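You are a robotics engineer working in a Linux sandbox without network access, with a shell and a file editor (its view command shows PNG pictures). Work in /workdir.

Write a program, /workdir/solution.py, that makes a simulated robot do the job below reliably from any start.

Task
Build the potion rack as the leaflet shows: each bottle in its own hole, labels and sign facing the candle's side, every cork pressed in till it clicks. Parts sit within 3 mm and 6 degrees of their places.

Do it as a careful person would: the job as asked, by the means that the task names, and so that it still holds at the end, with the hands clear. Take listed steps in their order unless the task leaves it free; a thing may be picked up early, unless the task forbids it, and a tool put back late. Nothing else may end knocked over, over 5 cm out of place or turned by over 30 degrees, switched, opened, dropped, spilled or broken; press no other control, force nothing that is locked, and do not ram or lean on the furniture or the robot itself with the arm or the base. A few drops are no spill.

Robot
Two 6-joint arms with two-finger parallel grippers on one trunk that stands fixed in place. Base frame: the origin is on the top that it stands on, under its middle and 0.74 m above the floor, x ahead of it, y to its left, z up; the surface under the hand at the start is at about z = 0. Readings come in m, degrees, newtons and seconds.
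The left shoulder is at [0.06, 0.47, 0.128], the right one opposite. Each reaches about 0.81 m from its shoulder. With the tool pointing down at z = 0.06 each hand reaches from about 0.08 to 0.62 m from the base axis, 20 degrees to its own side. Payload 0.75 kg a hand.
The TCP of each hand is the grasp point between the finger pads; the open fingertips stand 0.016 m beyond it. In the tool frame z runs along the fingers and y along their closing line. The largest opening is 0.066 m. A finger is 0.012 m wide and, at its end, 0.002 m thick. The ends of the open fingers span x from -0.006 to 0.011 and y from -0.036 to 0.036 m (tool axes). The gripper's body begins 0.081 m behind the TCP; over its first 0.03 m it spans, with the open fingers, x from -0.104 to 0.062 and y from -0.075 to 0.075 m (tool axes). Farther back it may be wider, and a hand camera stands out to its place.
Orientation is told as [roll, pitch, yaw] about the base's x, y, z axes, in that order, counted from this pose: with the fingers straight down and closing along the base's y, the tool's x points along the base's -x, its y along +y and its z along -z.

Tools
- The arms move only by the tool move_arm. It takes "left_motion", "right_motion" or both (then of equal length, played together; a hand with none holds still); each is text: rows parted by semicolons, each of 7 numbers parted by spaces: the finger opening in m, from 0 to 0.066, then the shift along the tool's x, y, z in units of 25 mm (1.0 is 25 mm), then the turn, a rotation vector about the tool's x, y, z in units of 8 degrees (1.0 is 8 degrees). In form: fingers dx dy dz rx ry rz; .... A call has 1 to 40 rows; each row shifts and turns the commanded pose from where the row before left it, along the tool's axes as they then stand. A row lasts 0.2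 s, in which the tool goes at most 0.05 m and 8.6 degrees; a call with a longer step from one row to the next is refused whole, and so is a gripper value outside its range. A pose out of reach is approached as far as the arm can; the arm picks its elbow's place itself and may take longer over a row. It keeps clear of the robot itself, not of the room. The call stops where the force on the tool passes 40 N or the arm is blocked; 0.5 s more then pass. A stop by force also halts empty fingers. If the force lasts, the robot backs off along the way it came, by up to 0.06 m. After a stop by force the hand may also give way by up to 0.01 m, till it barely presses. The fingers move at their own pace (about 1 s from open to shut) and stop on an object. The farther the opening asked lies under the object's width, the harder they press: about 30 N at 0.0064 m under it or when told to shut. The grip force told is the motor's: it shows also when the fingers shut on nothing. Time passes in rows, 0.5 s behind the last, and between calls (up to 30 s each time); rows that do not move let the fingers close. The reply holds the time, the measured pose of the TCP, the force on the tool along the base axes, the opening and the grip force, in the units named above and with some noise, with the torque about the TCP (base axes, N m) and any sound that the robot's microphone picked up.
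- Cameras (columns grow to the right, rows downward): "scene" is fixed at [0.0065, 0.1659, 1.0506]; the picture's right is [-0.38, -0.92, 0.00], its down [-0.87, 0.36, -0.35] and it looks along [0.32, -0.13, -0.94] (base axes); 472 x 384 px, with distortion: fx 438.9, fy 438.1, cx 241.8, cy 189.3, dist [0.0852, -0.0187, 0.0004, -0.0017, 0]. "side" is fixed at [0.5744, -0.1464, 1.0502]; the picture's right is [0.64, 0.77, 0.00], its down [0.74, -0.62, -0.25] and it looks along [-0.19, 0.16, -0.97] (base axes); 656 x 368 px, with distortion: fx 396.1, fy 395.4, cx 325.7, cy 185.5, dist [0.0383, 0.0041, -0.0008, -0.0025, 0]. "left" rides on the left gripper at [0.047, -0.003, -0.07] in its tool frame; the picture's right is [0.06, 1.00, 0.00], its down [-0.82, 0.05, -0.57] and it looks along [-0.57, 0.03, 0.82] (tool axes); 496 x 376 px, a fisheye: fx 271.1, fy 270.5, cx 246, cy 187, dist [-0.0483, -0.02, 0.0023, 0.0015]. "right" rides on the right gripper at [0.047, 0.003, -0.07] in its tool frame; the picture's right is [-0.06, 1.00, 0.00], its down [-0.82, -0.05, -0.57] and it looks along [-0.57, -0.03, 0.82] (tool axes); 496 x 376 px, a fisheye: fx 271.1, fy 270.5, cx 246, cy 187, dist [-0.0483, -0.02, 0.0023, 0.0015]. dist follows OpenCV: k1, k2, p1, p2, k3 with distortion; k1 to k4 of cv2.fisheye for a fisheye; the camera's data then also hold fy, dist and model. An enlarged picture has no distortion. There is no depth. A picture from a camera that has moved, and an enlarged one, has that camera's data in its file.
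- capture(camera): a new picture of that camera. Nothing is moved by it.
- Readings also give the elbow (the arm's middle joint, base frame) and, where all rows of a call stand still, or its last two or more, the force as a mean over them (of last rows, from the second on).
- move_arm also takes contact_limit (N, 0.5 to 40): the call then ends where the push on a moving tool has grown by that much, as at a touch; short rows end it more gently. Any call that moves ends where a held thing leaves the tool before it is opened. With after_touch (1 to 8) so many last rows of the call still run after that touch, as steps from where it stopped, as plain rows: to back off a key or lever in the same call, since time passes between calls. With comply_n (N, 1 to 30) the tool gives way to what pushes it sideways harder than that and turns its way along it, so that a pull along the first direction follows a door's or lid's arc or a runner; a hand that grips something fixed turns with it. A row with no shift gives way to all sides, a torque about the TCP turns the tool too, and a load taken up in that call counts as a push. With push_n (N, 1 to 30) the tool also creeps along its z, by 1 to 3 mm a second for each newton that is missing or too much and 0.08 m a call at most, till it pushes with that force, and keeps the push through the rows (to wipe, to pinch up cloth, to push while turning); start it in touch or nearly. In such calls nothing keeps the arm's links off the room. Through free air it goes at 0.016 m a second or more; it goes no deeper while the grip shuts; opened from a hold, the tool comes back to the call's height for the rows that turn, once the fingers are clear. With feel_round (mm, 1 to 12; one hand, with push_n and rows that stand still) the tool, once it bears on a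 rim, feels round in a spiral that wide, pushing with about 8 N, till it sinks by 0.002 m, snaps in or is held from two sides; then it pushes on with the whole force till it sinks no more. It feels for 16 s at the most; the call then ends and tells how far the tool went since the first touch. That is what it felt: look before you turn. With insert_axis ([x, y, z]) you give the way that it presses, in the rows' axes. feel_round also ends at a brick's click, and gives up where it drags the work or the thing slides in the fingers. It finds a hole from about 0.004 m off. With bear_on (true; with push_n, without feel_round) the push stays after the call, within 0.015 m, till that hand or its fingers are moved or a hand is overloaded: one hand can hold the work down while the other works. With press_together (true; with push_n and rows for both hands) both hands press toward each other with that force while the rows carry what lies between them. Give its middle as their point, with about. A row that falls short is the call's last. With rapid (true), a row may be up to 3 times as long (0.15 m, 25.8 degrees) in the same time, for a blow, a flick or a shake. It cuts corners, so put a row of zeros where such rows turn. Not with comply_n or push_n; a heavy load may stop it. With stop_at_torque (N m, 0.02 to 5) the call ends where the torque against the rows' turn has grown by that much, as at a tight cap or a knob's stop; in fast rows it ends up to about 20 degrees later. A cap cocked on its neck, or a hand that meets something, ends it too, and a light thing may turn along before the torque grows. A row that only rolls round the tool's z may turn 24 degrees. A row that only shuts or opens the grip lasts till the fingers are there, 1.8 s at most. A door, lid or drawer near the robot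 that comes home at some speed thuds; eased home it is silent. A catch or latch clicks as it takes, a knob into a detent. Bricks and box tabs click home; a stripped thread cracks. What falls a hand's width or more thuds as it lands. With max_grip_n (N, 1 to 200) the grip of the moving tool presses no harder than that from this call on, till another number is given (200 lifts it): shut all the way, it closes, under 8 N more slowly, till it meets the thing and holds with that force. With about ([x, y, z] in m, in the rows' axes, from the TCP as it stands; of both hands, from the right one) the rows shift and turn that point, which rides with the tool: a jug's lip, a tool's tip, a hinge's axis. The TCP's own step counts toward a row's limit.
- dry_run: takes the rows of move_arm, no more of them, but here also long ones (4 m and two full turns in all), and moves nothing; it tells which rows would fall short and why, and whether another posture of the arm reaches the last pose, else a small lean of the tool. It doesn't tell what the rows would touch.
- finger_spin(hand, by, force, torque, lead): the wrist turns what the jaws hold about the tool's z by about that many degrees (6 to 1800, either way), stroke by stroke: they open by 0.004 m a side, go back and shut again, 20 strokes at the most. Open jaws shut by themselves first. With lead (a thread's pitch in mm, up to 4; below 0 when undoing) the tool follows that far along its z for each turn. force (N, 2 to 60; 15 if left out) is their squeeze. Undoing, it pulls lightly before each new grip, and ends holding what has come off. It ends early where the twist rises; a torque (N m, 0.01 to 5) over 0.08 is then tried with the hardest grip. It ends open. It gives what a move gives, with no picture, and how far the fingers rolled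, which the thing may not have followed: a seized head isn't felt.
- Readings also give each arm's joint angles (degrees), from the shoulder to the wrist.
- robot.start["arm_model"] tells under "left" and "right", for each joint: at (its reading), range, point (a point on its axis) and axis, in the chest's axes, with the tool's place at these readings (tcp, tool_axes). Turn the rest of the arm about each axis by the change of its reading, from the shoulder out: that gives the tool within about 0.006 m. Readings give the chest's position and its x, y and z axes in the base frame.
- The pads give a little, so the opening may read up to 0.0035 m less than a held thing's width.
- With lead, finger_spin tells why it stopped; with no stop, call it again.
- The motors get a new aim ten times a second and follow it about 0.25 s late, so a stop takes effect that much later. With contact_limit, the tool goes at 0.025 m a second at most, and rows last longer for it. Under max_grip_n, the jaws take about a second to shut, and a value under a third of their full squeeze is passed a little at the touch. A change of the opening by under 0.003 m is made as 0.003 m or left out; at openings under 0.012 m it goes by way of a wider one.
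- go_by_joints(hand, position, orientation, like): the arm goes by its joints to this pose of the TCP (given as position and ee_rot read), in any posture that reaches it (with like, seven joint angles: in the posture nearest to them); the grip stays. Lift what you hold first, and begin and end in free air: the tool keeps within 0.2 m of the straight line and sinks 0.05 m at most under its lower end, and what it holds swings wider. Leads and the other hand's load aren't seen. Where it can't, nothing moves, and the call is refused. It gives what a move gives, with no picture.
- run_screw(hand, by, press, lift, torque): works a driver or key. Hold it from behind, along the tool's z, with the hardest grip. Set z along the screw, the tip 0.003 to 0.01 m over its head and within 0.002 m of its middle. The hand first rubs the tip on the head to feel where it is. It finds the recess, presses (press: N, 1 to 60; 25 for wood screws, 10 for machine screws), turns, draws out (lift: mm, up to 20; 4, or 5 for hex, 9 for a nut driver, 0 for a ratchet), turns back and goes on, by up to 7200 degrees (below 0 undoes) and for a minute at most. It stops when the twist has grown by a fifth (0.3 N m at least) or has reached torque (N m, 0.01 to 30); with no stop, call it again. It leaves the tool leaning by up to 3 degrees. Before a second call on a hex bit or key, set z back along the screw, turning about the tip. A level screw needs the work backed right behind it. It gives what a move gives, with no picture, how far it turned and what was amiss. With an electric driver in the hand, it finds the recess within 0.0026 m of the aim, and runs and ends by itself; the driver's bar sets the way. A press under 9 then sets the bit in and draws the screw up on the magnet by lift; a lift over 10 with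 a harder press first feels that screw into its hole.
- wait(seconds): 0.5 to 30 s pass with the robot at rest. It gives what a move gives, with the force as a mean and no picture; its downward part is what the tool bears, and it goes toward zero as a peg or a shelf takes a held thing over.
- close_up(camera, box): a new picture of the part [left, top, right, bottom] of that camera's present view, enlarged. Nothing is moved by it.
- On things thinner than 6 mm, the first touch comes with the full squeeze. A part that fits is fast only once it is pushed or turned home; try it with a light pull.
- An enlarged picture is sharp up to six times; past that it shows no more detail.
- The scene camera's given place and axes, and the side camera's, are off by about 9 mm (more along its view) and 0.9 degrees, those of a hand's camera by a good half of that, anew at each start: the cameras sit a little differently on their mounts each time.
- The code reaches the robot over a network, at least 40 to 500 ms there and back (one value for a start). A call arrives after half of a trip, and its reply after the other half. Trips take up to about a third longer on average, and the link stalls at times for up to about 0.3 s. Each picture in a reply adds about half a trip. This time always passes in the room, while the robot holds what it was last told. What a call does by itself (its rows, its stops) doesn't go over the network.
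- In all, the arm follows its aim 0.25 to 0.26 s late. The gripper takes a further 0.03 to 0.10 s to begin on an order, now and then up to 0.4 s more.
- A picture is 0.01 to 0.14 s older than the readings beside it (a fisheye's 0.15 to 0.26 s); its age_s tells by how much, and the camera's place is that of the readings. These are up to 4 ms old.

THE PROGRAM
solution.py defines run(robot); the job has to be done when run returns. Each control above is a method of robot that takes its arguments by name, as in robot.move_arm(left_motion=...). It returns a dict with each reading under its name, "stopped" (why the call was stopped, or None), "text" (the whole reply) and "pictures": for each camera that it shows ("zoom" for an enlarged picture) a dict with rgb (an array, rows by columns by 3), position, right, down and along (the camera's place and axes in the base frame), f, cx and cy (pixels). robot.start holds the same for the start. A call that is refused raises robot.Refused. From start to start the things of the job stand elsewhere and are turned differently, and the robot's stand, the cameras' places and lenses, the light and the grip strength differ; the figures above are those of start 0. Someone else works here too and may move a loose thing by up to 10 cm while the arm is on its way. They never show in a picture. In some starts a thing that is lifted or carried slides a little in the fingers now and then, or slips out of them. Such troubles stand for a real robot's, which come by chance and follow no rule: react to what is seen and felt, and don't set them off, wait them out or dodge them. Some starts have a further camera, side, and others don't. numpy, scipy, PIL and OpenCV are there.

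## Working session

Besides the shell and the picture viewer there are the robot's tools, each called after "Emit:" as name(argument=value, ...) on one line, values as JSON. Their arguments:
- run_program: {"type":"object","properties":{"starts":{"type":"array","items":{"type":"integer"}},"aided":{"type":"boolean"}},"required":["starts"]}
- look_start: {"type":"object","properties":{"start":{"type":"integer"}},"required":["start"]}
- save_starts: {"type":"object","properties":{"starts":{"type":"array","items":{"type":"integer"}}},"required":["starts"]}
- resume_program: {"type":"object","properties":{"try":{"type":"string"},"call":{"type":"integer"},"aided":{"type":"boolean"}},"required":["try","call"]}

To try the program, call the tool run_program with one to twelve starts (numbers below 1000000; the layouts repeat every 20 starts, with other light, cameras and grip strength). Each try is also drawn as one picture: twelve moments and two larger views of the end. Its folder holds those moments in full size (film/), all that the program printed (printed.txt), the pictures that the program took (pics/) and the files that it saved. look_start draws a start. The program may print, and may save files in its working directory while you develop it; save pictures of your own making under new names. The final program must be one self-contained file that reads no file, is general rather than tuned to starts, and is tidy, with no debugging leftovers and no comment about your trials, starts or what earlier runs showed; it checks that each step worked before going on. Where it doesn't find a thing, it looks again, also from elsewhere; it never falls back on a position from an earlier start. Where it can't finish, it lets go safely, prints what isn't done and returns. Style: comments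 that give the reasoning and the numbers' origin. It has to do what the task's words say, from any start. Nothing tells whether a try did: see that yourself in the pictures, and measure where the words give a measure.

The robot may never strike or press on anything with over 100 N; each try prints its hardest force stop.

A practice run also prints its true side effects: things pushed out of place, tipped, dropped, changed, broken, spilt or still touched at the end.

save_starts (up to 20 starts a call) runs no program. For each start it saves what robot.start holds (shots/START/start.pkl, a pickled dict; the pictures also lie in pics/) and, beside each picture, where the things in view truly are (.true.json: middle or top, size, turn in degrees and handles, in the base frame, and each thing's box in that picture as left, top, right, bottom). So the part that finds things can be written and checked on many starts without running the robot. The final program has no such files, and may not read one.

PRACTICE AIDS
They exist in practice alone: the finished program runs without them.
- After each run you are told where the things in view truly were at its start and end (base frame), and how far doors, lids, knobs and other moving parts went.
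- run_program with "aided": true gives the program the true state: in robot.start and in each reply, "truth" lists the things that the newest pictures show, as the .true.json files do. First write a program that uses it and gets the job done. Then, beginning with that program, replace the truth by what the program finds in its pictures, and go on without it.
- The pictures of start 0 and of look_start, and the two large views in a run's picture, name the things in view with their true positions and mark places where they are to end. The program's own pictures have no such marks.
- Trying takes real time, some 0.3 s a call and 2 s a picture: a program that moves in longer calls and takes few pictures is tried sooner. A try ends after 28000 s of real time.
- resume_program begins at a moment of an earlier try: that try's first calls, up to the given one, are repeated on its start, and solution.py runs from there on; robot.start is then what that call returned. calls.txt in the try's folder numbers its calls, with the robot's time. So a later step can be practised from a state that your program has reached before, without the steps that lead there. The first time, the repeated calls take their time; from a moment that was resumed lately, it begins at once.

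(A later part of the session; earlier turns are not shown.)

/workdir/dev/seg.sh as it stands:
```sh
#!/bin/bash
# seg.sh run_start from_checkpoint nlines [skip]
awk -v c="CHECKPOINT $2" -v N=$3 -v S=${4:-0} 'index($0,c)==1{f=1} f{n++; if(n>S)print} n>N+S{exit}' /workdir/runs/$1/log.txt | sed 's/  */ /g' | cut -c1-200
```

```bash
cd /workdir; dev/seg.sh 056_start12 red_bottle 22 | grep -v "tone\|   rack\|plinth\|^ wriggle" | cut -c1-180; grep FAIL runs/056_start12/log.txt | tail -3;  dev/seg.sh 056_start16 cork_of_the_green 50 | grep -v "tone\|strokes\|^ rack\|plinth\|^ wriggle" | cut -c1-150
```

```text
CHECKPOINT red_bottle call 606
 [607] TRUTH potion bottle [296.0, -89.0, 54.0] -90.0 0
 pre blue bottle 0.86 0.79 200 [ 0.05 0.17 0.34 -0.21 -0.13 0.03]
 strokes 0.46 0.015
 strokes 0.22 0.226
plan blue bottle 4.33 [('right', [90.0, 20.0], 0.4, 1.0, [300.0, -135.0, 21.0], 0)]
 pre blue bottle 0.91 0.88 237 [-0.28 0.43 -0.37 -0.11 -0.04 -0.03]
 at grasp [ 0.22 -0.15 -0.11 6.27 -0.15 14.61] 0 [ 0.22 -0.15 -0.11 6.27 -0.15 14.61]
 missed 0.046
 FAIL blue bottle 618 the fingers missed the blue bottle
plan blue bottle 4.37 [('right', [90.0, 20.0], 0.4, 1.0, [300.0, -135.0, 21.0], 0)]
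 pre blue bottle 0.91 0.87 237 [-0.01 0.07 -0.02 0.09 -0.04 -0.25]
 at grasp [-0.16 -0.26 0.06 6.17 -2.23 21.73] 0 [-0.16 -0.26 0.06 6.17 -2.23 21.73]
 missed 0.046
 FAIL blue bottle 628 the fingers missed the blue bottle
plan blue bottle 4.38 [('right', [90.0, 20.0], 0.4, 1.0, [300.0, -135.0, 21.0], 0)]
 pre blue bottle 0.88 0.86 230 [ 0.07 -0.09 -0.01 0.18 0.06 0.33]
 at grasp [-0.07 0.21 0.22 5.51 -0.8 16.96] 0 [-0.07 0.21 0.22 5.51 -0.8 16.96]
 missed 0.046
 FAIL blue bottle 638 the fingers missed the blue bottle
plan blue bottle 4.37 [('right', [90.0, 20.0], 0.4, 1.0, [300.0, -135.0, 21.0], 0)]
 pre blue bottle 0.88 0.84 228 [ 0.04 -0.11 -0.02 -0.01 0.14 -0.31]
 at grasp [ 0.04 0.09 0.47 5.82 0.69 14.12] 0 [ 0.04 0.09 0.47 5.82 0.69 14.12]
  FAIL blue bottle 728 the fingers missed the blue bottle
  FAIL blue bottle 738 the fingers missed the blue bottle
  FAIL blue bottle 748 the fingers missed the blue bottle
CHECKPOINT cork_of_the_green_bottle call 631
plan cork of the purple bottle 3.94 [('left', [-0.0, 10.0], 0.1, 0.8, [350.0, 8.0, 79.0], 0)]
 pre cork of the purple bottle 0.99 0.92 148 [-0.48 -0.63 0. -0.76 0.48 0.06]
 at grasp [-0.01 -0.3 0.35 1.29 0.02 1.75] 1 [-0.09 -0.35 0.36 0.2 -0.18 -0.06]
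 [639] TRUTH cork stopper [451.0, 240.0, 22.0] 105.0 7
 hold cork of the purple bottle 0.95 0.81 [-0.02 8.14 0. 1.98 -0.12 -4.94] 0.0176
plan cork of the purple bottle 4.9 [('left', [0.0, 2.0], 0.0, 1.9, [350.0, 8.0, 79.0], 0)]
 hold cork of the purple bottle 0.96 0.87 [-0.03 -0. -0. -0.45 0.12 0.1 ] 0.0173
 host purple bottle 0.81 [-0.21 -0.18 0.11]
 lined 7 sink [0.4 0.1 1.7] [0.4 0.4 1.6] [0.6 0.4 0.5] [-0.2 1.3 -4.6] [-4.3 8. -0.2]
 hold cork of the purple bottle 0.76 0.72 [ 0.07 -0.87 -0. 0.7 0.3 -3. ] 0.0173
 in [ 1.24 0.05 0.39 -0.42 0.57 -1.6 ]
 hold cork of the purple bottle 0.68 0.59 [ 0.11 0.11 0. -0.29 0.52 0.6 ] 0.0173
 host purple bottle 0.81 [-0.43 1.64 -0.33]
 lined 4 sink [ 0.1 -0.6 3.9] [ 0. -0.5 1.1] [ 0.4 -0.4 -1.2] [ 0.5 -0.5 -1.3] [ 0.9 -0.7 -1.3] [ 1.2 -1.5 -1.4] [-2.6 3.9 9. ]
 lined 8 sink [ 0.2 -0.4 1.9] [ 0.6 -0.8 2. ] [ 0.7 -0.8 1.1] [-0.1 -0. 0.4] [-0.2 0.3 -1.3] [-0. -0.1 -1.4] [-5.6 9.2 3.9]
 lined 8 sink [-0.1 0.3 0.4] [ 0.5 -0.3 -0.7] [ 0.8 -0.7 -1. ] [ 1.3 -1.3 -1.2] [ 1.4 -1.5 -1.3] [ 2.2 -2. 10.6]
 hold cork of the purple bottle 0.72 0.65 [ 0.08 -1.71 0. -0.29 0.46 -0.3 ] 0.0173
 host purple bottle 0.83 [-0.2 0.57 0.08]
 lined 3 sink [-0.2 -0.1 2.3] [-0.2 -0.1 -0.4] [ 0.1 -0.4 -1.3] [ 0.3 -0.5 -1.3] [ 0.6 -0.9 -1.4] [-4.7 7.6 5.7]
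 lined 8 sink [-0. -0.2 1.1] [ 0.2 -0.3 -0.2] [-0. -0. -1.3] [-0.2 0.3 -1.8] [ 0. 0.1 -1.8] [-4.4 7.2 5.7]
 lined 4 sink [-0.2 -0. 1.3] [ 0.2 0.5 -0.8] [ 0.2 0.6 -0.8] [ 0.4 0.5 -0.8] [ 0.7 0.2 -0.9] [ 0.2 -2. 12. ]
 FAIL cork of the purple bottle 755 the cork of the purple bottle does not go in
plan cork of the purple bottle 4.27 [('left', [-0.0, 5.0], 0.0, 1.3, [350.0, 8.0, 79.0], 0)]
 hold cork of the purple bottle 0.83 0.76 [ 0.1 -0.19 0. 0.32 0.49 0.19] 0.0173
 host purple bottle 0.97 [ 0.51 -0.27 0.12]
 lined 4 sink [ 0.3 -0. 3. ] [0.2 0.2 0.2] [ 0.6 -0.1 -1.4] [ 1. -0.6 -1.4] [ 1.1 -0.6 -1.4] [ 1.6 -1.3 -1.4] [-5.2 9.1 7.6]
 lined 6 sink [ 0.3 -0.1 1.1] [ 0.8 -0.7 -1.2] [ 1.1 -1.6 -1.3] [ 1. -1.4 -1.4] [ 1.1 -1.5 -1.5] [-2.6 5.6 8.2]
 lined 3 sink [ 0.1 -0.2 2.2] [-0.5 1. -0.7] [-0.4 0.9 -0.7] [-0.1 0.8 -0.7] [ 0.5 0.1 -0.7] [-0.7 -0.6 15.5]
 hold cork of the purple bottle 0.9 0.79 [ 0.11 -0.16 0.01 -0.13 0.33 -0.52] 0.0173
 host purple bottle 0.67 [ 1.4 -0.93 0.2 ]
 lined 8 sink [0.1 0. 2.5] [ 0.1 -1.7 2.8] [-1. -1.6 0.4] [-0.8 -1.6 -1.2] [-0.4 -2. -1.3] [-0.3 -2.6 -1.4] [-0.1 -2.7 -1.5] [-4. 5.1 8.8]
 lined 12 sink [ 0.4 -0. 1.6] [ 0. 1.1 -0.1] [ 0.3 1.2 -0.6] [ 0.2 1.2 -0.6] [ 0.2 1.2 -0.6] [-3.9 3.3 8. ]
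 lined 6 [850] TRUTH rack end [348.0, -115.0, 74.0] -90.0 2
 sink [ 0. -0.5 1.4] [-0.1 -0.8 1.4] [ 0.2 -1.1 -1.1] [ 0.5 -1.4 -1.1] [ 0.6 -1.9 -1.1] [ 0.7 -2.2 -1.2] [-3.2 5.4 10.1]
```

```bash
cd /workdir && wc -l src/*.py && cat build.py && cat dev/hooks.py && ls dev
```

```text
   110 src/10_math.py
   112 src/20_shapes.py
    94 src/30_parts.py
   238 src/40_vision.py
   263 src/50_arm.py
    61 src/55_calibrate.py
   154 src/60_room.py
    89 src/62_kinds.py
    94 src/70_bench.py
    91 src/71_start.py
   118 src/72_plan.py
   228 src/73_search.py
   311 src/75_hands.py
    84 src/80_job.py
  2047 total
import glob,sys
parts=[open(f).read() for f in sorted(glob.glob('/workdir/src/*.py'))]+[open('/workdir/dev/'+f).read() for f in sys.argv[1:]]
if 'hooks.py' in sys.argv: parts.append('run=guarded(run)\n')
open('/workdir/solution.py','w').write('\n'.join(parts))
import pickle, os, time
np.set_printoptions(precision=3,suppress=True,linewidth=200)
import builtins
_LOGF=open('log.txt','w')
def print(*a,**k): builtins.print(*a,**k,file=_LOGF,flush=True)
def say(*a):
    if 'FAIL' not in a[0]: builtins.print(*a)
    print(*a)
def fmt(d): return np.r_[np.degrees(d[:3]),d[3:]*1000].round(2)
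class Spy:
    def __init__(s,robot,n=0): s.r=robot; s.n=n; s.start=robot.start; s.Refused=robot.Refused; s.truth={}; s.last=robot.start; n,s.n=s.n,0; s.watch(robot.start); s.n=n
    def watch(s,r):
        if 'left_position' in r: s.tcp=[np.array(r[k+'_position']) for k in('left','right')]
        for t in r.get('truth') or []:
            if re.search('shirt|napkin|cloth|towel',t['name']) or 'centre' not in t: continue
            c=np.array(t['centre']); old=s.truth.setdefault(t['name'],[])
            if min([np.linalg.norm(c-p) for p in s.__dict__.get('tcp',[])]+[9])<0.09 and c[2]>0.03: continue
            if not any(np.linalg.norm(c-o)<0.004 for o in old):
                old.append(c)
                if s.n>0: print('   [%d] TRUTH'%s.n,t['name'],(c*1000).round().tolist(),t['yaw'],t['tilt'])
    def __getattr__(s,name):
        def call(**k):
            if s.n>2000: raise RuntimeError('too many calls')
            r=getattr(s.r,name)(**k); s.n+=1; s.last=r
            s.watch(r)
            if r.get('stopped'): print('   [%d] STOP %s'%(s.n,r['stopped'][:150]))
            snd=[l for l in r['text'].split('\n') if not re.match(r'(clock|left|right|chest|[0-9.]+ times|taken)',l) and l.strip() and l!=r.get('stopped')]
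            if snd: print('   [%d]'%s.n,str(snd)[:200])
            return r
        return call
SPY=[None]; FITS=[]
def draw(view,fits,label=''):
    im=np.clip(view.rgb,0,255).astype('u1').copy()
    for f in fits:
        k=0
        for o in f.outlines:
            if o.view is view:
                for p,ok in zip(view.project(apply(f.T,o.local)),f.found[k:k+len(o)]):
                    cv2.circle(im,tuple((p*8).astype(int).tolist()),7,(0,255,0) if ok else (255,0,255),-1,cv2.LINE_AA,3)
            k+=len(o)
    cv2.putText(im,label,(4,16),0,.55,(255,255,0),1,cv2.LINE_AA)
    return im
def snap(fit,label,view=None):
    os.makedirs('ov',exist_ok=True); FITS.append(0)
    v=view or (fit.outlines[0].view if fit.outlines else None)
    if v is not None: cv2.imwrite('ov/%03d_%s.jpg'%(SPY[0].n,label.replace(' ','_')),draw(v,[fit] if fit else [],'%d %s %.2f'%(SPY[0].n,label,fit.support if fit else 0))[...,::-1])
def truth(name,near=None):
    tr=[t for t in (SPY[0].last.get('truth') or []) if name in t['name']]
    if near is not None: tr=sorted(tr,key=lambda t:np.linalg.norm(np.array(t['centre'])-near))[:1]
    return [(t['centre'],t['yaw'],t['tilt']) for t in tr]
def state_of(b):
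    return dict(n=SPY[0].n,plinth=b.plinth,rack=b.rack,arms=[{k:(v.name if k=='held' and v is not None else tuple(v) if k=='grasp' and v is not None else v) for k,v in a.__dict__.items() if k not in('robot','calibration')} for a in b.arms],
        parts=[{k:v for k,v in p.__dict__.items() if k not in('kind','shape','hosts','place','turns')} for p in b.parts],extra=getattr(b,'extra',None))
def checkpoint(b,name):
    pickle.dump(state_of(b),open('ck_%s.pkl'%name,'wb')); print('CHECKPOINT',name,'call',SPY[0].n)
def restore(robot,path):
    S=pickle.load(open(path,'rb')); SPY[0]=robot=Spy(robot,S['n']); b=Bench.__new__(Bench); b.lay_out(S['plinth']); b.arms=[]; b.extra=S['extra']; b.rack=S['rack']
    for p,d in zip(b.parts,S['parts']): p.__dict__.update(d)
    for d in S['arms']:
        a=Arm.__new__(Arm); a.__dict__.update(d); a.robot=robot; a.grasp=Grasp(*d['grasp']) if d.get('grasp') else None; a.held=([p for p in b.parts if p.name==d['held']]+[None])[0]; b.arms.append(a)
    return b
def part(b,name): return [p for p in b.parts if p.name==name][0]
def said(a): return ' | '.join(l for l in a.reply['text'].split('\n') if not re.match(r'(clock|left_|right_|chest)',l))[:300]
import re
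_locate=locate; LOG=[]
def _name(s):
    for n,x in dict(PLINTH=PLINTH,SHELF=SHELF,END=END,SIGN=SIGN,CORK=CORK,CANDLE=CANDLE,BOARD=BOARD,BOTTLE=BOTTLE).items():
        if s is x: return n
    return s.__dict__
def locate(shape,guess,cov,views,others=(),starts=None,keep=3):
    f=_locate(shape,guess,cov,views,others,starts,keep)
    if not isinstance(_name(shape),str) and len(shape.edges)>2000 or shape is KIT: return f
    os.makedirs('log',exist_ok=True); LOG.append(0); import sys
    pickle.dump(dict(n=SPY[0].n,by=sys._getframe(1).f_code.co_name,shape=_name(shape),guess=guess,cov=cov,views=[(v.picture,v.T,v.white,v.scale) for v in views],others=[(_name(s),T) for s,T in others],starts=starts,keep=keep,T=f.T,support=f.support),open('log/%04d_%03d.pkl'%(len(LOG),SPY[0].n),'wb'))
    return f

def profiled(f):
    def run(robot):
        import cProfile,pstats; p=cProfile.Profile()
        try: p.runcall(f,robot)
        finally: pstats.Stats(p,stream=open('prof.txt','w')).sort_stats('cumtime').print_stats(45)
    return run

def guarded(f):
    def run(robot):
        import traceback
        try: f(robot)
        except Exception as e:
            print(traceback.format_exc()); say('CRASH',repr(e)[:200],[(x.name,x.lineno) for x in traceback.extract_tb(e.__traceback__)[-4:]])
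    return run

def verdict(b):
    if not SPY[0].start.get('truth'): return
    tr={}
    for cam in('scene','left','right'):
        for t in SPY[0].capture(camera=cam).get('truth') or []:
            if 'centre' in t: tr[t['name'],tuple(t['centre'])]=t
    pl=[t for t in tr.values() if 'plinth' in t['name']]
    P=pose(rot('z',pl[0]['yaw']+90),np.r_[pl[0]['centre'][:2],0.021]) if pl else b.rack; out=[]; bad=0
    for p in b.parts:
        c=apply(P@p.place,p.shape.middle); ts=[t for t in tr.values() if p.kind.name in t['name']]
        if not ts: out.append(p.name[:3]+' unseen'); continue
        t=min(ts,key=lambda t:np.linalg.norm(t['centre']-c)); d=np.linalg.norm(t['centre']-c)*1000; yaw=0 if p.kind.round else abs((t['yaw']+90+180)%360-180)
        bad+=d>3 or t['tilt']>6 or yaw>6
        out.append('%s %.1f/%d/%d'%(p.name[:3],d,t['tilt'],yaw))
    say('VERDICT','BAD' if bad else 'ok',SPY[0].n,round(time.process_time())); print(' '.join(out))

_play=Arm.play; _SERVO=open('servo.txt','w')
def _logged(self,aims,grip=None,**o):
    import sys
    q0,a0=self.q.copy(),self.backward(self.aim); r=_play(self,aims,grip,**o); f=sys._getframe(1)
    builtins.print(SPY[0].n,self.side,'/'.join(x.f_code.co_name for x in(f.f_back.f_back,f.f_back,f)),self.held.kind.name if self.held else '-',len(aims),*np.r_[q0,a0,self.q,self.backward(self.aim),self.force].round(3),file=_SERVO,flush=True)
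    return r
Arm.play=_logged
a1.pkl
a1.py
a2.py
a3.py
a4.py
c1.py
c2.py
col.py
e1.py
e10.py
e11.py
e12.py
e13.py
e14.py
e15.py
e16.py
e2.py
e3.py
e4.py
e5.py
e6.py
e7.py
e8.py
e9.py
ed.py
f1.py
g1.py
g2.py
hooks.py
kin.py
lib.py
m1.py
m2.py
meas.py
p1.py
r1.py
r2.py
r3.py
r4.py
r5.py
r6.py
rect.py
s1.py
s2.py
s3.py
s4.py
s5.py
s6.py
s7.py
s8.py
s9.py
seg.sh
st.py
sv.py
t1.py
w1.py
x_base.py
```

```bash
cd /workdir && cat src/80_job.py
```

```text
# ------------------------------------------------------------------ the job

def advance(bench, part, direct):
    """Take a part one move nearer to its place."""
    if not bench.holder(part):
        if part.T is None:
            search(bench, bench.rack[:3, 3] if part.last_seen is None else part.last_seen)
        if part.T is None:
            raise Failure("the " + part.name + " is not to be found")
        if is_plugged(bench, part):
            return press_home(bench, part)
        if part.colour:
            read_label(bench, part)
        pick(bench, next_move(bench, part), part)
    move = next_move(bench, part, direct)
    (set_in if move.final else put_down)(bench, move)


def recover(bench):
    """Bring the record of what is where in line with what the fingers hold."""
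    for arm in bench.arms:
        arm.note(arm.robot.wait(seconds=0.5))
        if arm.held:
            arm.held.T = arm.T @ arm.hold
            if not arm.grips(arm.grasp.width):
                arm.held.lose()
                arm.held = None


def allot_corks(bench):
    """The corks are all alike: each bottle gets the one that lies most on its own side."""
    corks = [part for part in bench.parts if part.kind is CORK_KIND]
    for cork, T in zip(corks, sorted((cork.T for cork in corks), key=lambda T: 1 if T is None else -T[1, 3])):
        cork.T = T


def build(bench):
    for part in bench.parts:
        failures = 0
        if part.placed:
            continue
        for _ in range(14):
            if part.placed:
                break
            try:
                advance(bench, part, failures < 2 or not bench.holder(part) or part.kind.flat)
                failures = 0
            except Failure as failure:
                say('  FAIL', part.name, SPY[0].n, str(failure)[:100])
                recover(bench)
                failures += 1
        if not part.placed:
            raise Failure("the " + part.name + " could not be set in its place")
        checkpoint(bench, part.name.replace(' ', '_'))


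def prepare(bench):
    for arm in bench.arms:
        arm.sync()
        bench.go(arm, arm.home)
    calibrate(bench)
    checkpoint(bench, 'calibrated')
    search(bench, bench.rack[:3, 3])
    allot_corks(bench)
    checkpoint(bench, 'found')


def park(bench):
    for arm in bench.arms:
        bench.go(arm, arm.home)


def run(robot):
    SPY[0] = robot = Spy(robot)
    bench = Bench(robot)
    try:
        prepare(bench)
        build(bench)
    except (Failure, robot.Refused) as failure:
        say("Stopped:", failure)
        say("Not done:", ", ".join(part.name for part in bench.parts if not part.placed) or "everything")
    park(bench)
    verdict(bench)
```

```bash
cd /workdir && cat src/10_math.py src/20_shapes.py src/30_parts.py
```

```text
import collections
import copy
import functools
import itertools
import math

import cv2
import numpy as np
from scipy.spatial import ConvexHull
from scipy.spatial.transform import Rotation

MM = 0.001
EX, EY, EZ = np.eye(3)
DOWN = np.diag([-1.0, 1.0, -1.0])       # the tool's axes at roll = pitch = yaw = 0


# ------------------------------------------------------------------ poses (4 x 4 matrices)

def rot(axes, *degrees):
    """Turns about the named axes, each as the turns before have left it."""
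    R = np.eye(3)
    for axis, angle in zip(axes, degrees):
        c, s = math.cos(math.radians(angle)), math.sin(math.radians(angle))
        R = R @ (((1, 0, 0), (0, c, -s), (0, s, c)) if axis == "x" else
                 ((c, 0, s), (0, 1, 0), (-s, 0, c)) if axis == "y" else ((c, -s, 0), (s, c, 0), (0, 0, 1)))
    return R


def turn(vector):
    return cv2.Rodrigues(np.array(vector, float))[0]


def rotvec(R):
    return Rotation.from_matrix(R).as_rotvec()


def unit(v):
    return v / np.maximum(np.linalg.norm(v, axis=-1, keepdims=True), 1e-12)


def pose(R=np.eye(3), p=(0, 0, 0)):
    T = np.eye(4)
    T[:3, :3], T[:3, 3] = R, p
    return T


def shift(x=0.0, y=0.0, z=0.0):
    return pose(p=(x, y, z))


def inv(T):
    return pose(T[:3, :3].T, -T[:3, :3].T @ T[:3, 3])


def apply(T, points):
    return np.asarray(points, float) @ T[:3, :3].T + T[:3, 3]


def nudge(T, d):
    """T turned by d[:3] about its own origin and shifted by d[3:], both in the outer frame's axes."""
    return pose(turn(d[:3]) @ T[:3, :3], T[:3, 3] + d[3:])


def gap(A, B):
    """The d with nudge(B, d) == A."""
    return np.r_[rotvec(A[:3, :3] @ B[:3, :3].T), A[:3, 3] - B[:3, 3]]


def blend(A, B, t):
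    return nudge(A, gap(B, A) * t)


def skew(v):
    return np.array([[0, -v[2], v[1]], [v[2], 0, -v[0]], [-v[1], v[0], 0]])


def spread(degrees, mm):
    """A pose covariance from standard deviations: one or three for the turn, one or three for the shift."""
    return np.diag(np.r_[np.radians(degrees) * np.ones(3), np.multiply(mm, MM) * np.ones(3)] ** 2)


def about(cov, pivot, T):
    """A covariance given at the origin and in the axes of the pose pivot, as that of a thing at T fixed to it."""
    A = np.eye(6)
    A[3:, :3] = -skew(T[:3, 3] - pivot[:3, 3])
    A = A @ np.kron(np.eye(2), pivot[:3, :3])
    return A @ cov @ A.T


def tilt_of(T):
    """Degrees between a pose's z and the vertical."""
    return np.degrees(np.arccos(np.clip(T[2, 2], -1, 1)))


def raised(T, height):
    return shift(z=height) @ T


def degrees_between(A, B):
    return np.degrees(np.linalg.norm(gap(A, B)[:3]))


def distance_between(A, B):
    return np.linalg.norm(A[:3, 3] - B[:3, 3])


def line(A, B, step, degrees):
    """Poses from just after A up to B, no farther apart than that."""
    count = max(1, math.ceil(max(distance_between(A, B) / step, degrees_between(A, B) / degrees)))
    return [blend(A, B, (i + 1) / count) for i in range(count)]

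# ------------------------------------------------------------------ shapes

TONES = (None, "red", "green", "blue", "purple", "orange", "slate", "black")


class Shape:
    """A part as the cameras see it: its edges, each with the normals of its two faces, and convex solids that
    hide what lies behind them. It is built in mm and kept in m."""

    def __init__(self, tone=None):
        self.tone = tone                # the colour expected just inside the edges that are added next
        self.rows, self.solids, self.corners = [], [], []

    def edge(self, a, b, n1, n2, smooth=False):
        """Long edges are kept in pieces, so that those outside a picture can be left out."""
        stops = np.linspace(a, b, 2 + int(np.linalg.norm(np.subtract(b, a)) / 47)) * MM
        self.rows += [np.r_[p, q, n1, n2, smooth, TONES.index(self.tone)] for p, q in zip(stops, stops[1:])]

    def add(self, other, T=np.eye(4)):
        """Take in a finished shape at a pose."""
        E, R = other.edges, T[:3, :3].T
        self.rows += list(np.c_[apply(T, E[:, :3]), apply(T, E[:, 3:6]), E[:, 6:9] @ R, E[:, 9:12] @ R, E[:, 12:]])
        self.solids += [planes @ inv(T) for planes in other.solids]
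        self.corners += [apply(T, points) for points in other.corners]
        return self

    def solid(self, points):
        points = np.array(points, float) * MM
        self.solids.append(np.unique(ConvexHull(points).equations.round(6), axis=0))
        self.corners.append(points)
        return self

    def pebble(self, points):
        """A convex solid with rounded edges, so that only its silhouette shows."""
        hull = ConvexHull(points)
        for corners, neighbours, plane in zip(hull.simplices, hull.neighbors, hull.equations):
            for k, other in enumerate(hull.equations[neighbours]):
                if tuple(other.round(6)) > tuple(plane.round(6)):
                    self.edge(*hull.points[np.delete(corners, k)], plane[:3], other[:3], smooth=True)
        return self.solid(points)

    def loft(self, low, high, smooth=False, rims=(True, True)):
        """The wall between two outlines that run anticlockwise seen from the high side (clockwise for a hole)."""
        low, high = np.array(low, float), np.array(high, float)
        low2, high2 = np.roll(low, -1, 0), np.roll(high, -1, 0)
        normals = unit(np.cross(low2 - low + high2 - high, high - low + high2 - low2))
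        axis = unit(np.cross(low, low2).sum(0) + np.cross(high, high2).sum(0))
        axis *= np.sign(axis @ (high - low).mean(0))
        for i, n in enumerate(normals):
            self.edge(low[i], high[i], normals[i - 1], n, smooth)
            if rims[0]:
                self.edge(low[i], low2[i], n, -axis)
            if rims[1]:
                self.edge(high[i], high2[i], n, axis)
        return self

    def plate(self, outline, z0, z1, axes=np.eye(3), solid=True, **options):
        """An outline drawn out from z0 to z1; the rows of axes are the directions of its x, y and z."""
        low, high = (np.c_[outline, np.full(len(outline), z)] @ axes for z in (z0, z1))
        if solid:
            self.solid(np.r_[low, high])
        return self.loft(low, high, **options)

    def face(self, outline, z):
        """The outline of an upward face, whatever lies beyond it."""
        for a, b in zip(outline, np.roll(outline, -1, 0)):
            outward = unit(np.array([b[1] - a[1], a[0] - b[0], 0]))
            self.edge(np.r_[a, z], np.r_[b, z], EZ, unit(0.05 * outward - EZ))
        return self

    def lathe(self, r0, z0, r1, z1, **options):
        low, high = np.c_[circle(r0), np.full(32, z0)], np.c_[circle(r1), np.full(32, z1)]
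        return self.solid(np.r_[low[::2], high[::2]]).loft(low, high, smooth=True, **options)

    def done(self):
        self.edges = np.array(self.rows).reshape(-1, 14)
        self.points = np.concatenate(self.corners)
        self.middle = (self.points.min(0) + self.points.max(0)) / 2
        self.radius = np.linalg.norm(self.points - self.middle, axis=1).max()
        return self

    def hides(self, eye, points, margin):
        """Which of the points lie behind a solid grown by margin; eye and points are in the shape's frame."""
        hidden = np.zeros(len(points), bool)
        for planes in self.solids:
            outside = planes[:, :3] @ eye + planes[:, 3] - margin
            rate = (points - eye) @ planes[:, :3].T
            at = -outside / np.where(np.abs(rate) < 1e-12, 1e-12, rate)
            enter = np.where(rate < 0, at, 0).max(1)
            hidden |= enter < np.where(rate >= 0, at, 1).min(1).clip(max=1)
        return hidden

    def distance(self, points):
        """How far each point lies outside the shape (a little less than that off its corners)."""
        return np.min([(points @ planes[:, :3].T + planes[:, 3]).max(1) for planes in self.solids], axis=0)


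def circle(r, x=0.0, y=0.0):
    a = np.arange(32) * np.pi / 16
    return np.c_[x + r * np.cos(a), y + r * np.sin(a)]


def rect(half_x, half_y, x=0.0, y=0.0):
    return np.array([(-1, -1), (1, -1), (1, 1), (-1, 1)]) * (half_x, half_y) + (x, y)


def mirrored(half):
    """An anticlockwise outline from its right half, given from the bottom up."""
    half = np.array(half, float)
    return np.r_[half, half[::-1] * (-1, 1)]


# ------------------------------------------------------------------ the kit (mm, measured in enlarged pictures)
# Every part's frame is that of its place in the finished rack: z up, x away from the candle's side, the origin in
# the middle of the underside. The plinth's and the board's origins lie in their top faces.

def block(half_x, half_y, z0, z1, x=0.0, y=0.0):
    return np.concatenate([np.c_[rect(half_x, half_y, x, y), [z] * 4] for z in (z0, z1)])


def plinth_shape():
    s = Shape("slate").solid(block(42, 118, -13, 0))
    for outline in (rect(42, 118), rect(18.2, 3.2, 12, 97)[::-1], rect(18.2, 3.2, 12, -97)[::-1],
                    circle(8.3, -29, -62)[::-1]):
        s.face(outline, 0)
    return s.done()


def shelf_shape():
    s = Shape("orange").plate(rect(27, 108), 0, 4, solid=False)
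    holes = [(3.4, -97)] + [(15.5, y) for y in (-69, -23, 23, 69)] + [(3.4, 97)]
    for half, y in holes:
        s.plate(rect(15.5, half, 0, y)[::-1], 0, 4, solid=False)
    sides = [-108] + [y + k * half for half, y in holes for k in (-1, 1)] + [108]
    for a, b in zip(sides[::2], sides[1::2]):
        s.solid(block(16, (b - a) / 2, 0, 4, 0, (a + b) / 2))
    for x in (-21.25, 21.25):
        s.solid(block(5.75, 108, 0, 4, x))
    return s.done()


def upright_plate(tone, half, pieces, thickness, axes):
    """A flat part on edge, from the right half of its outline and the stretches of that which span convex pieces."""
    s, half = Shape(tone), np.array(half, float)
    s.plate(mirrored(half), -thickness / 2, thickness / 2, axes, solid=False)
    for piece in pieces:
        outline = mirrored(half[piece])
        s.solid(np.concatenate([np.c_[outline, [k * thickness / 2] * len(outline)] @ axes for k in (-1, 1)]))
    return s.done()


def end_shape():
    half = [(16.3, 0), (18, 1.7), (18, 9), (27, 9), (27, 27), (15.3, 27), (10.4, 117), (6.4, 123), (2.4, 118),
            (2.4, 107)]
    return upright_plate("black", half, ([0, 1, 2], [3, 4], [5, 6, 7]), 6, np.array([EX, EZ, -EY]))


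def sign_shape():
    half = [(91.7, 0), (93.5, 2.5), (93.5, 6), (100.5, 6), (100.5, 2.5), (102.3, 0), (108, 0), (108, 24), (41, 38)]
    return upright_plate("purple", half, ([0, 2], [2, 6, 7, 8]), 4, np.array([EY, EZ, EX]))


def bottle_shape():
    body = np.r_[block(14.9, 13.7, 1.2, 52.4), block(13.7, 14.9, 1.2, 52.4), block(13.7, 13.7, 0, 53.6)]
    s = Shape().pebble(body).lathe(11.3, 53.6, 8.8, 57, rims=(False, False)).lathe(8.8, 57, 8.8, 63.4, rims=(False, False))
    return s.lathe(10, 63.4, 10, 66).face(circle(6.1)[::-1], 66).done()


def cork_shape():
    return Shape().lathe(6.2, 0.4, 6.2, 8.1, rims=(True, False)).lathe(9.45, 8.1, 9.45, 18.6).done()


def candle_shape():
    flame = np.concatenate([np.c_[circle(r)[::2], [z] * 16] for r, z in ((0.8, 43.3), (3.3, 49.3), (0.4, 60))])
    return Shape().lathe(8, 0.2, 8, 43.3).pebble(flame).done()


def board_shape():
    return Shape().solid(block(165, 330, -8, 0)).face(rect(165, 330), 0).done()


# A finger's sections as (z, x from, x to, y from, y to) in the tool frame, y counted from half the opening.
FINGER = ((-81, -22, 22, 3, 24), (-48, -29, 29, 5, 24), (-20, -15.25, 14.8, 3.6, 18), (16, -2.2, 7.8, 0, 1.7))


def finger_sections(opening):
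    return [[np.c_[rect((x1 - x0) / 2, (y1 - y0) / 2, (x0 + x1) / 2, side * ((y0 + y1) / 2 + opening / MM / 2)), [z] * 4]
             for z, x0, x1, y0, y1 in FINGER] for side in (1, -1)]


def fingers_shape(opening):
    s = Shape("black").solid(block(30, 75, -102, -81))         # the rail
    for base, root, middle, tip in finger_sections(opening):
        s.solid(np.r_[base, root, middle]).solid(np.r_[middle, tip]).loft(middle, tip, rims=(False, True))
    return s.done()


PLINTH, SHELF, END, SIGN, BOARD = plinth_shape(), shelf_shape(), end_shape(), sign_shape(), board_shape()
BOTTLE, CORK, CANDLE = bottle_shape(), cork_shape(), candle_shape()
COLOURS = ("green", "purple", "red", "blue")
BOARD_TOP, PLINTH_TOP = 8 * MM, 21 * MM
BOARD_RGB = np.array([150.0, 100.0, 60.0])
# Where the kit is laid out on its board, from the middle of the plinth's top.
BOARD_AT, SHELF_AT, SIGN_AT = shift(0.02, 0, -0.013), shift(-0.098, 0, -0.005), shift(0.135, 0, -0.013)
END_AT = {side: shift(0.125, 0.29 * side, -0.013) for side in (1, -1)}
```

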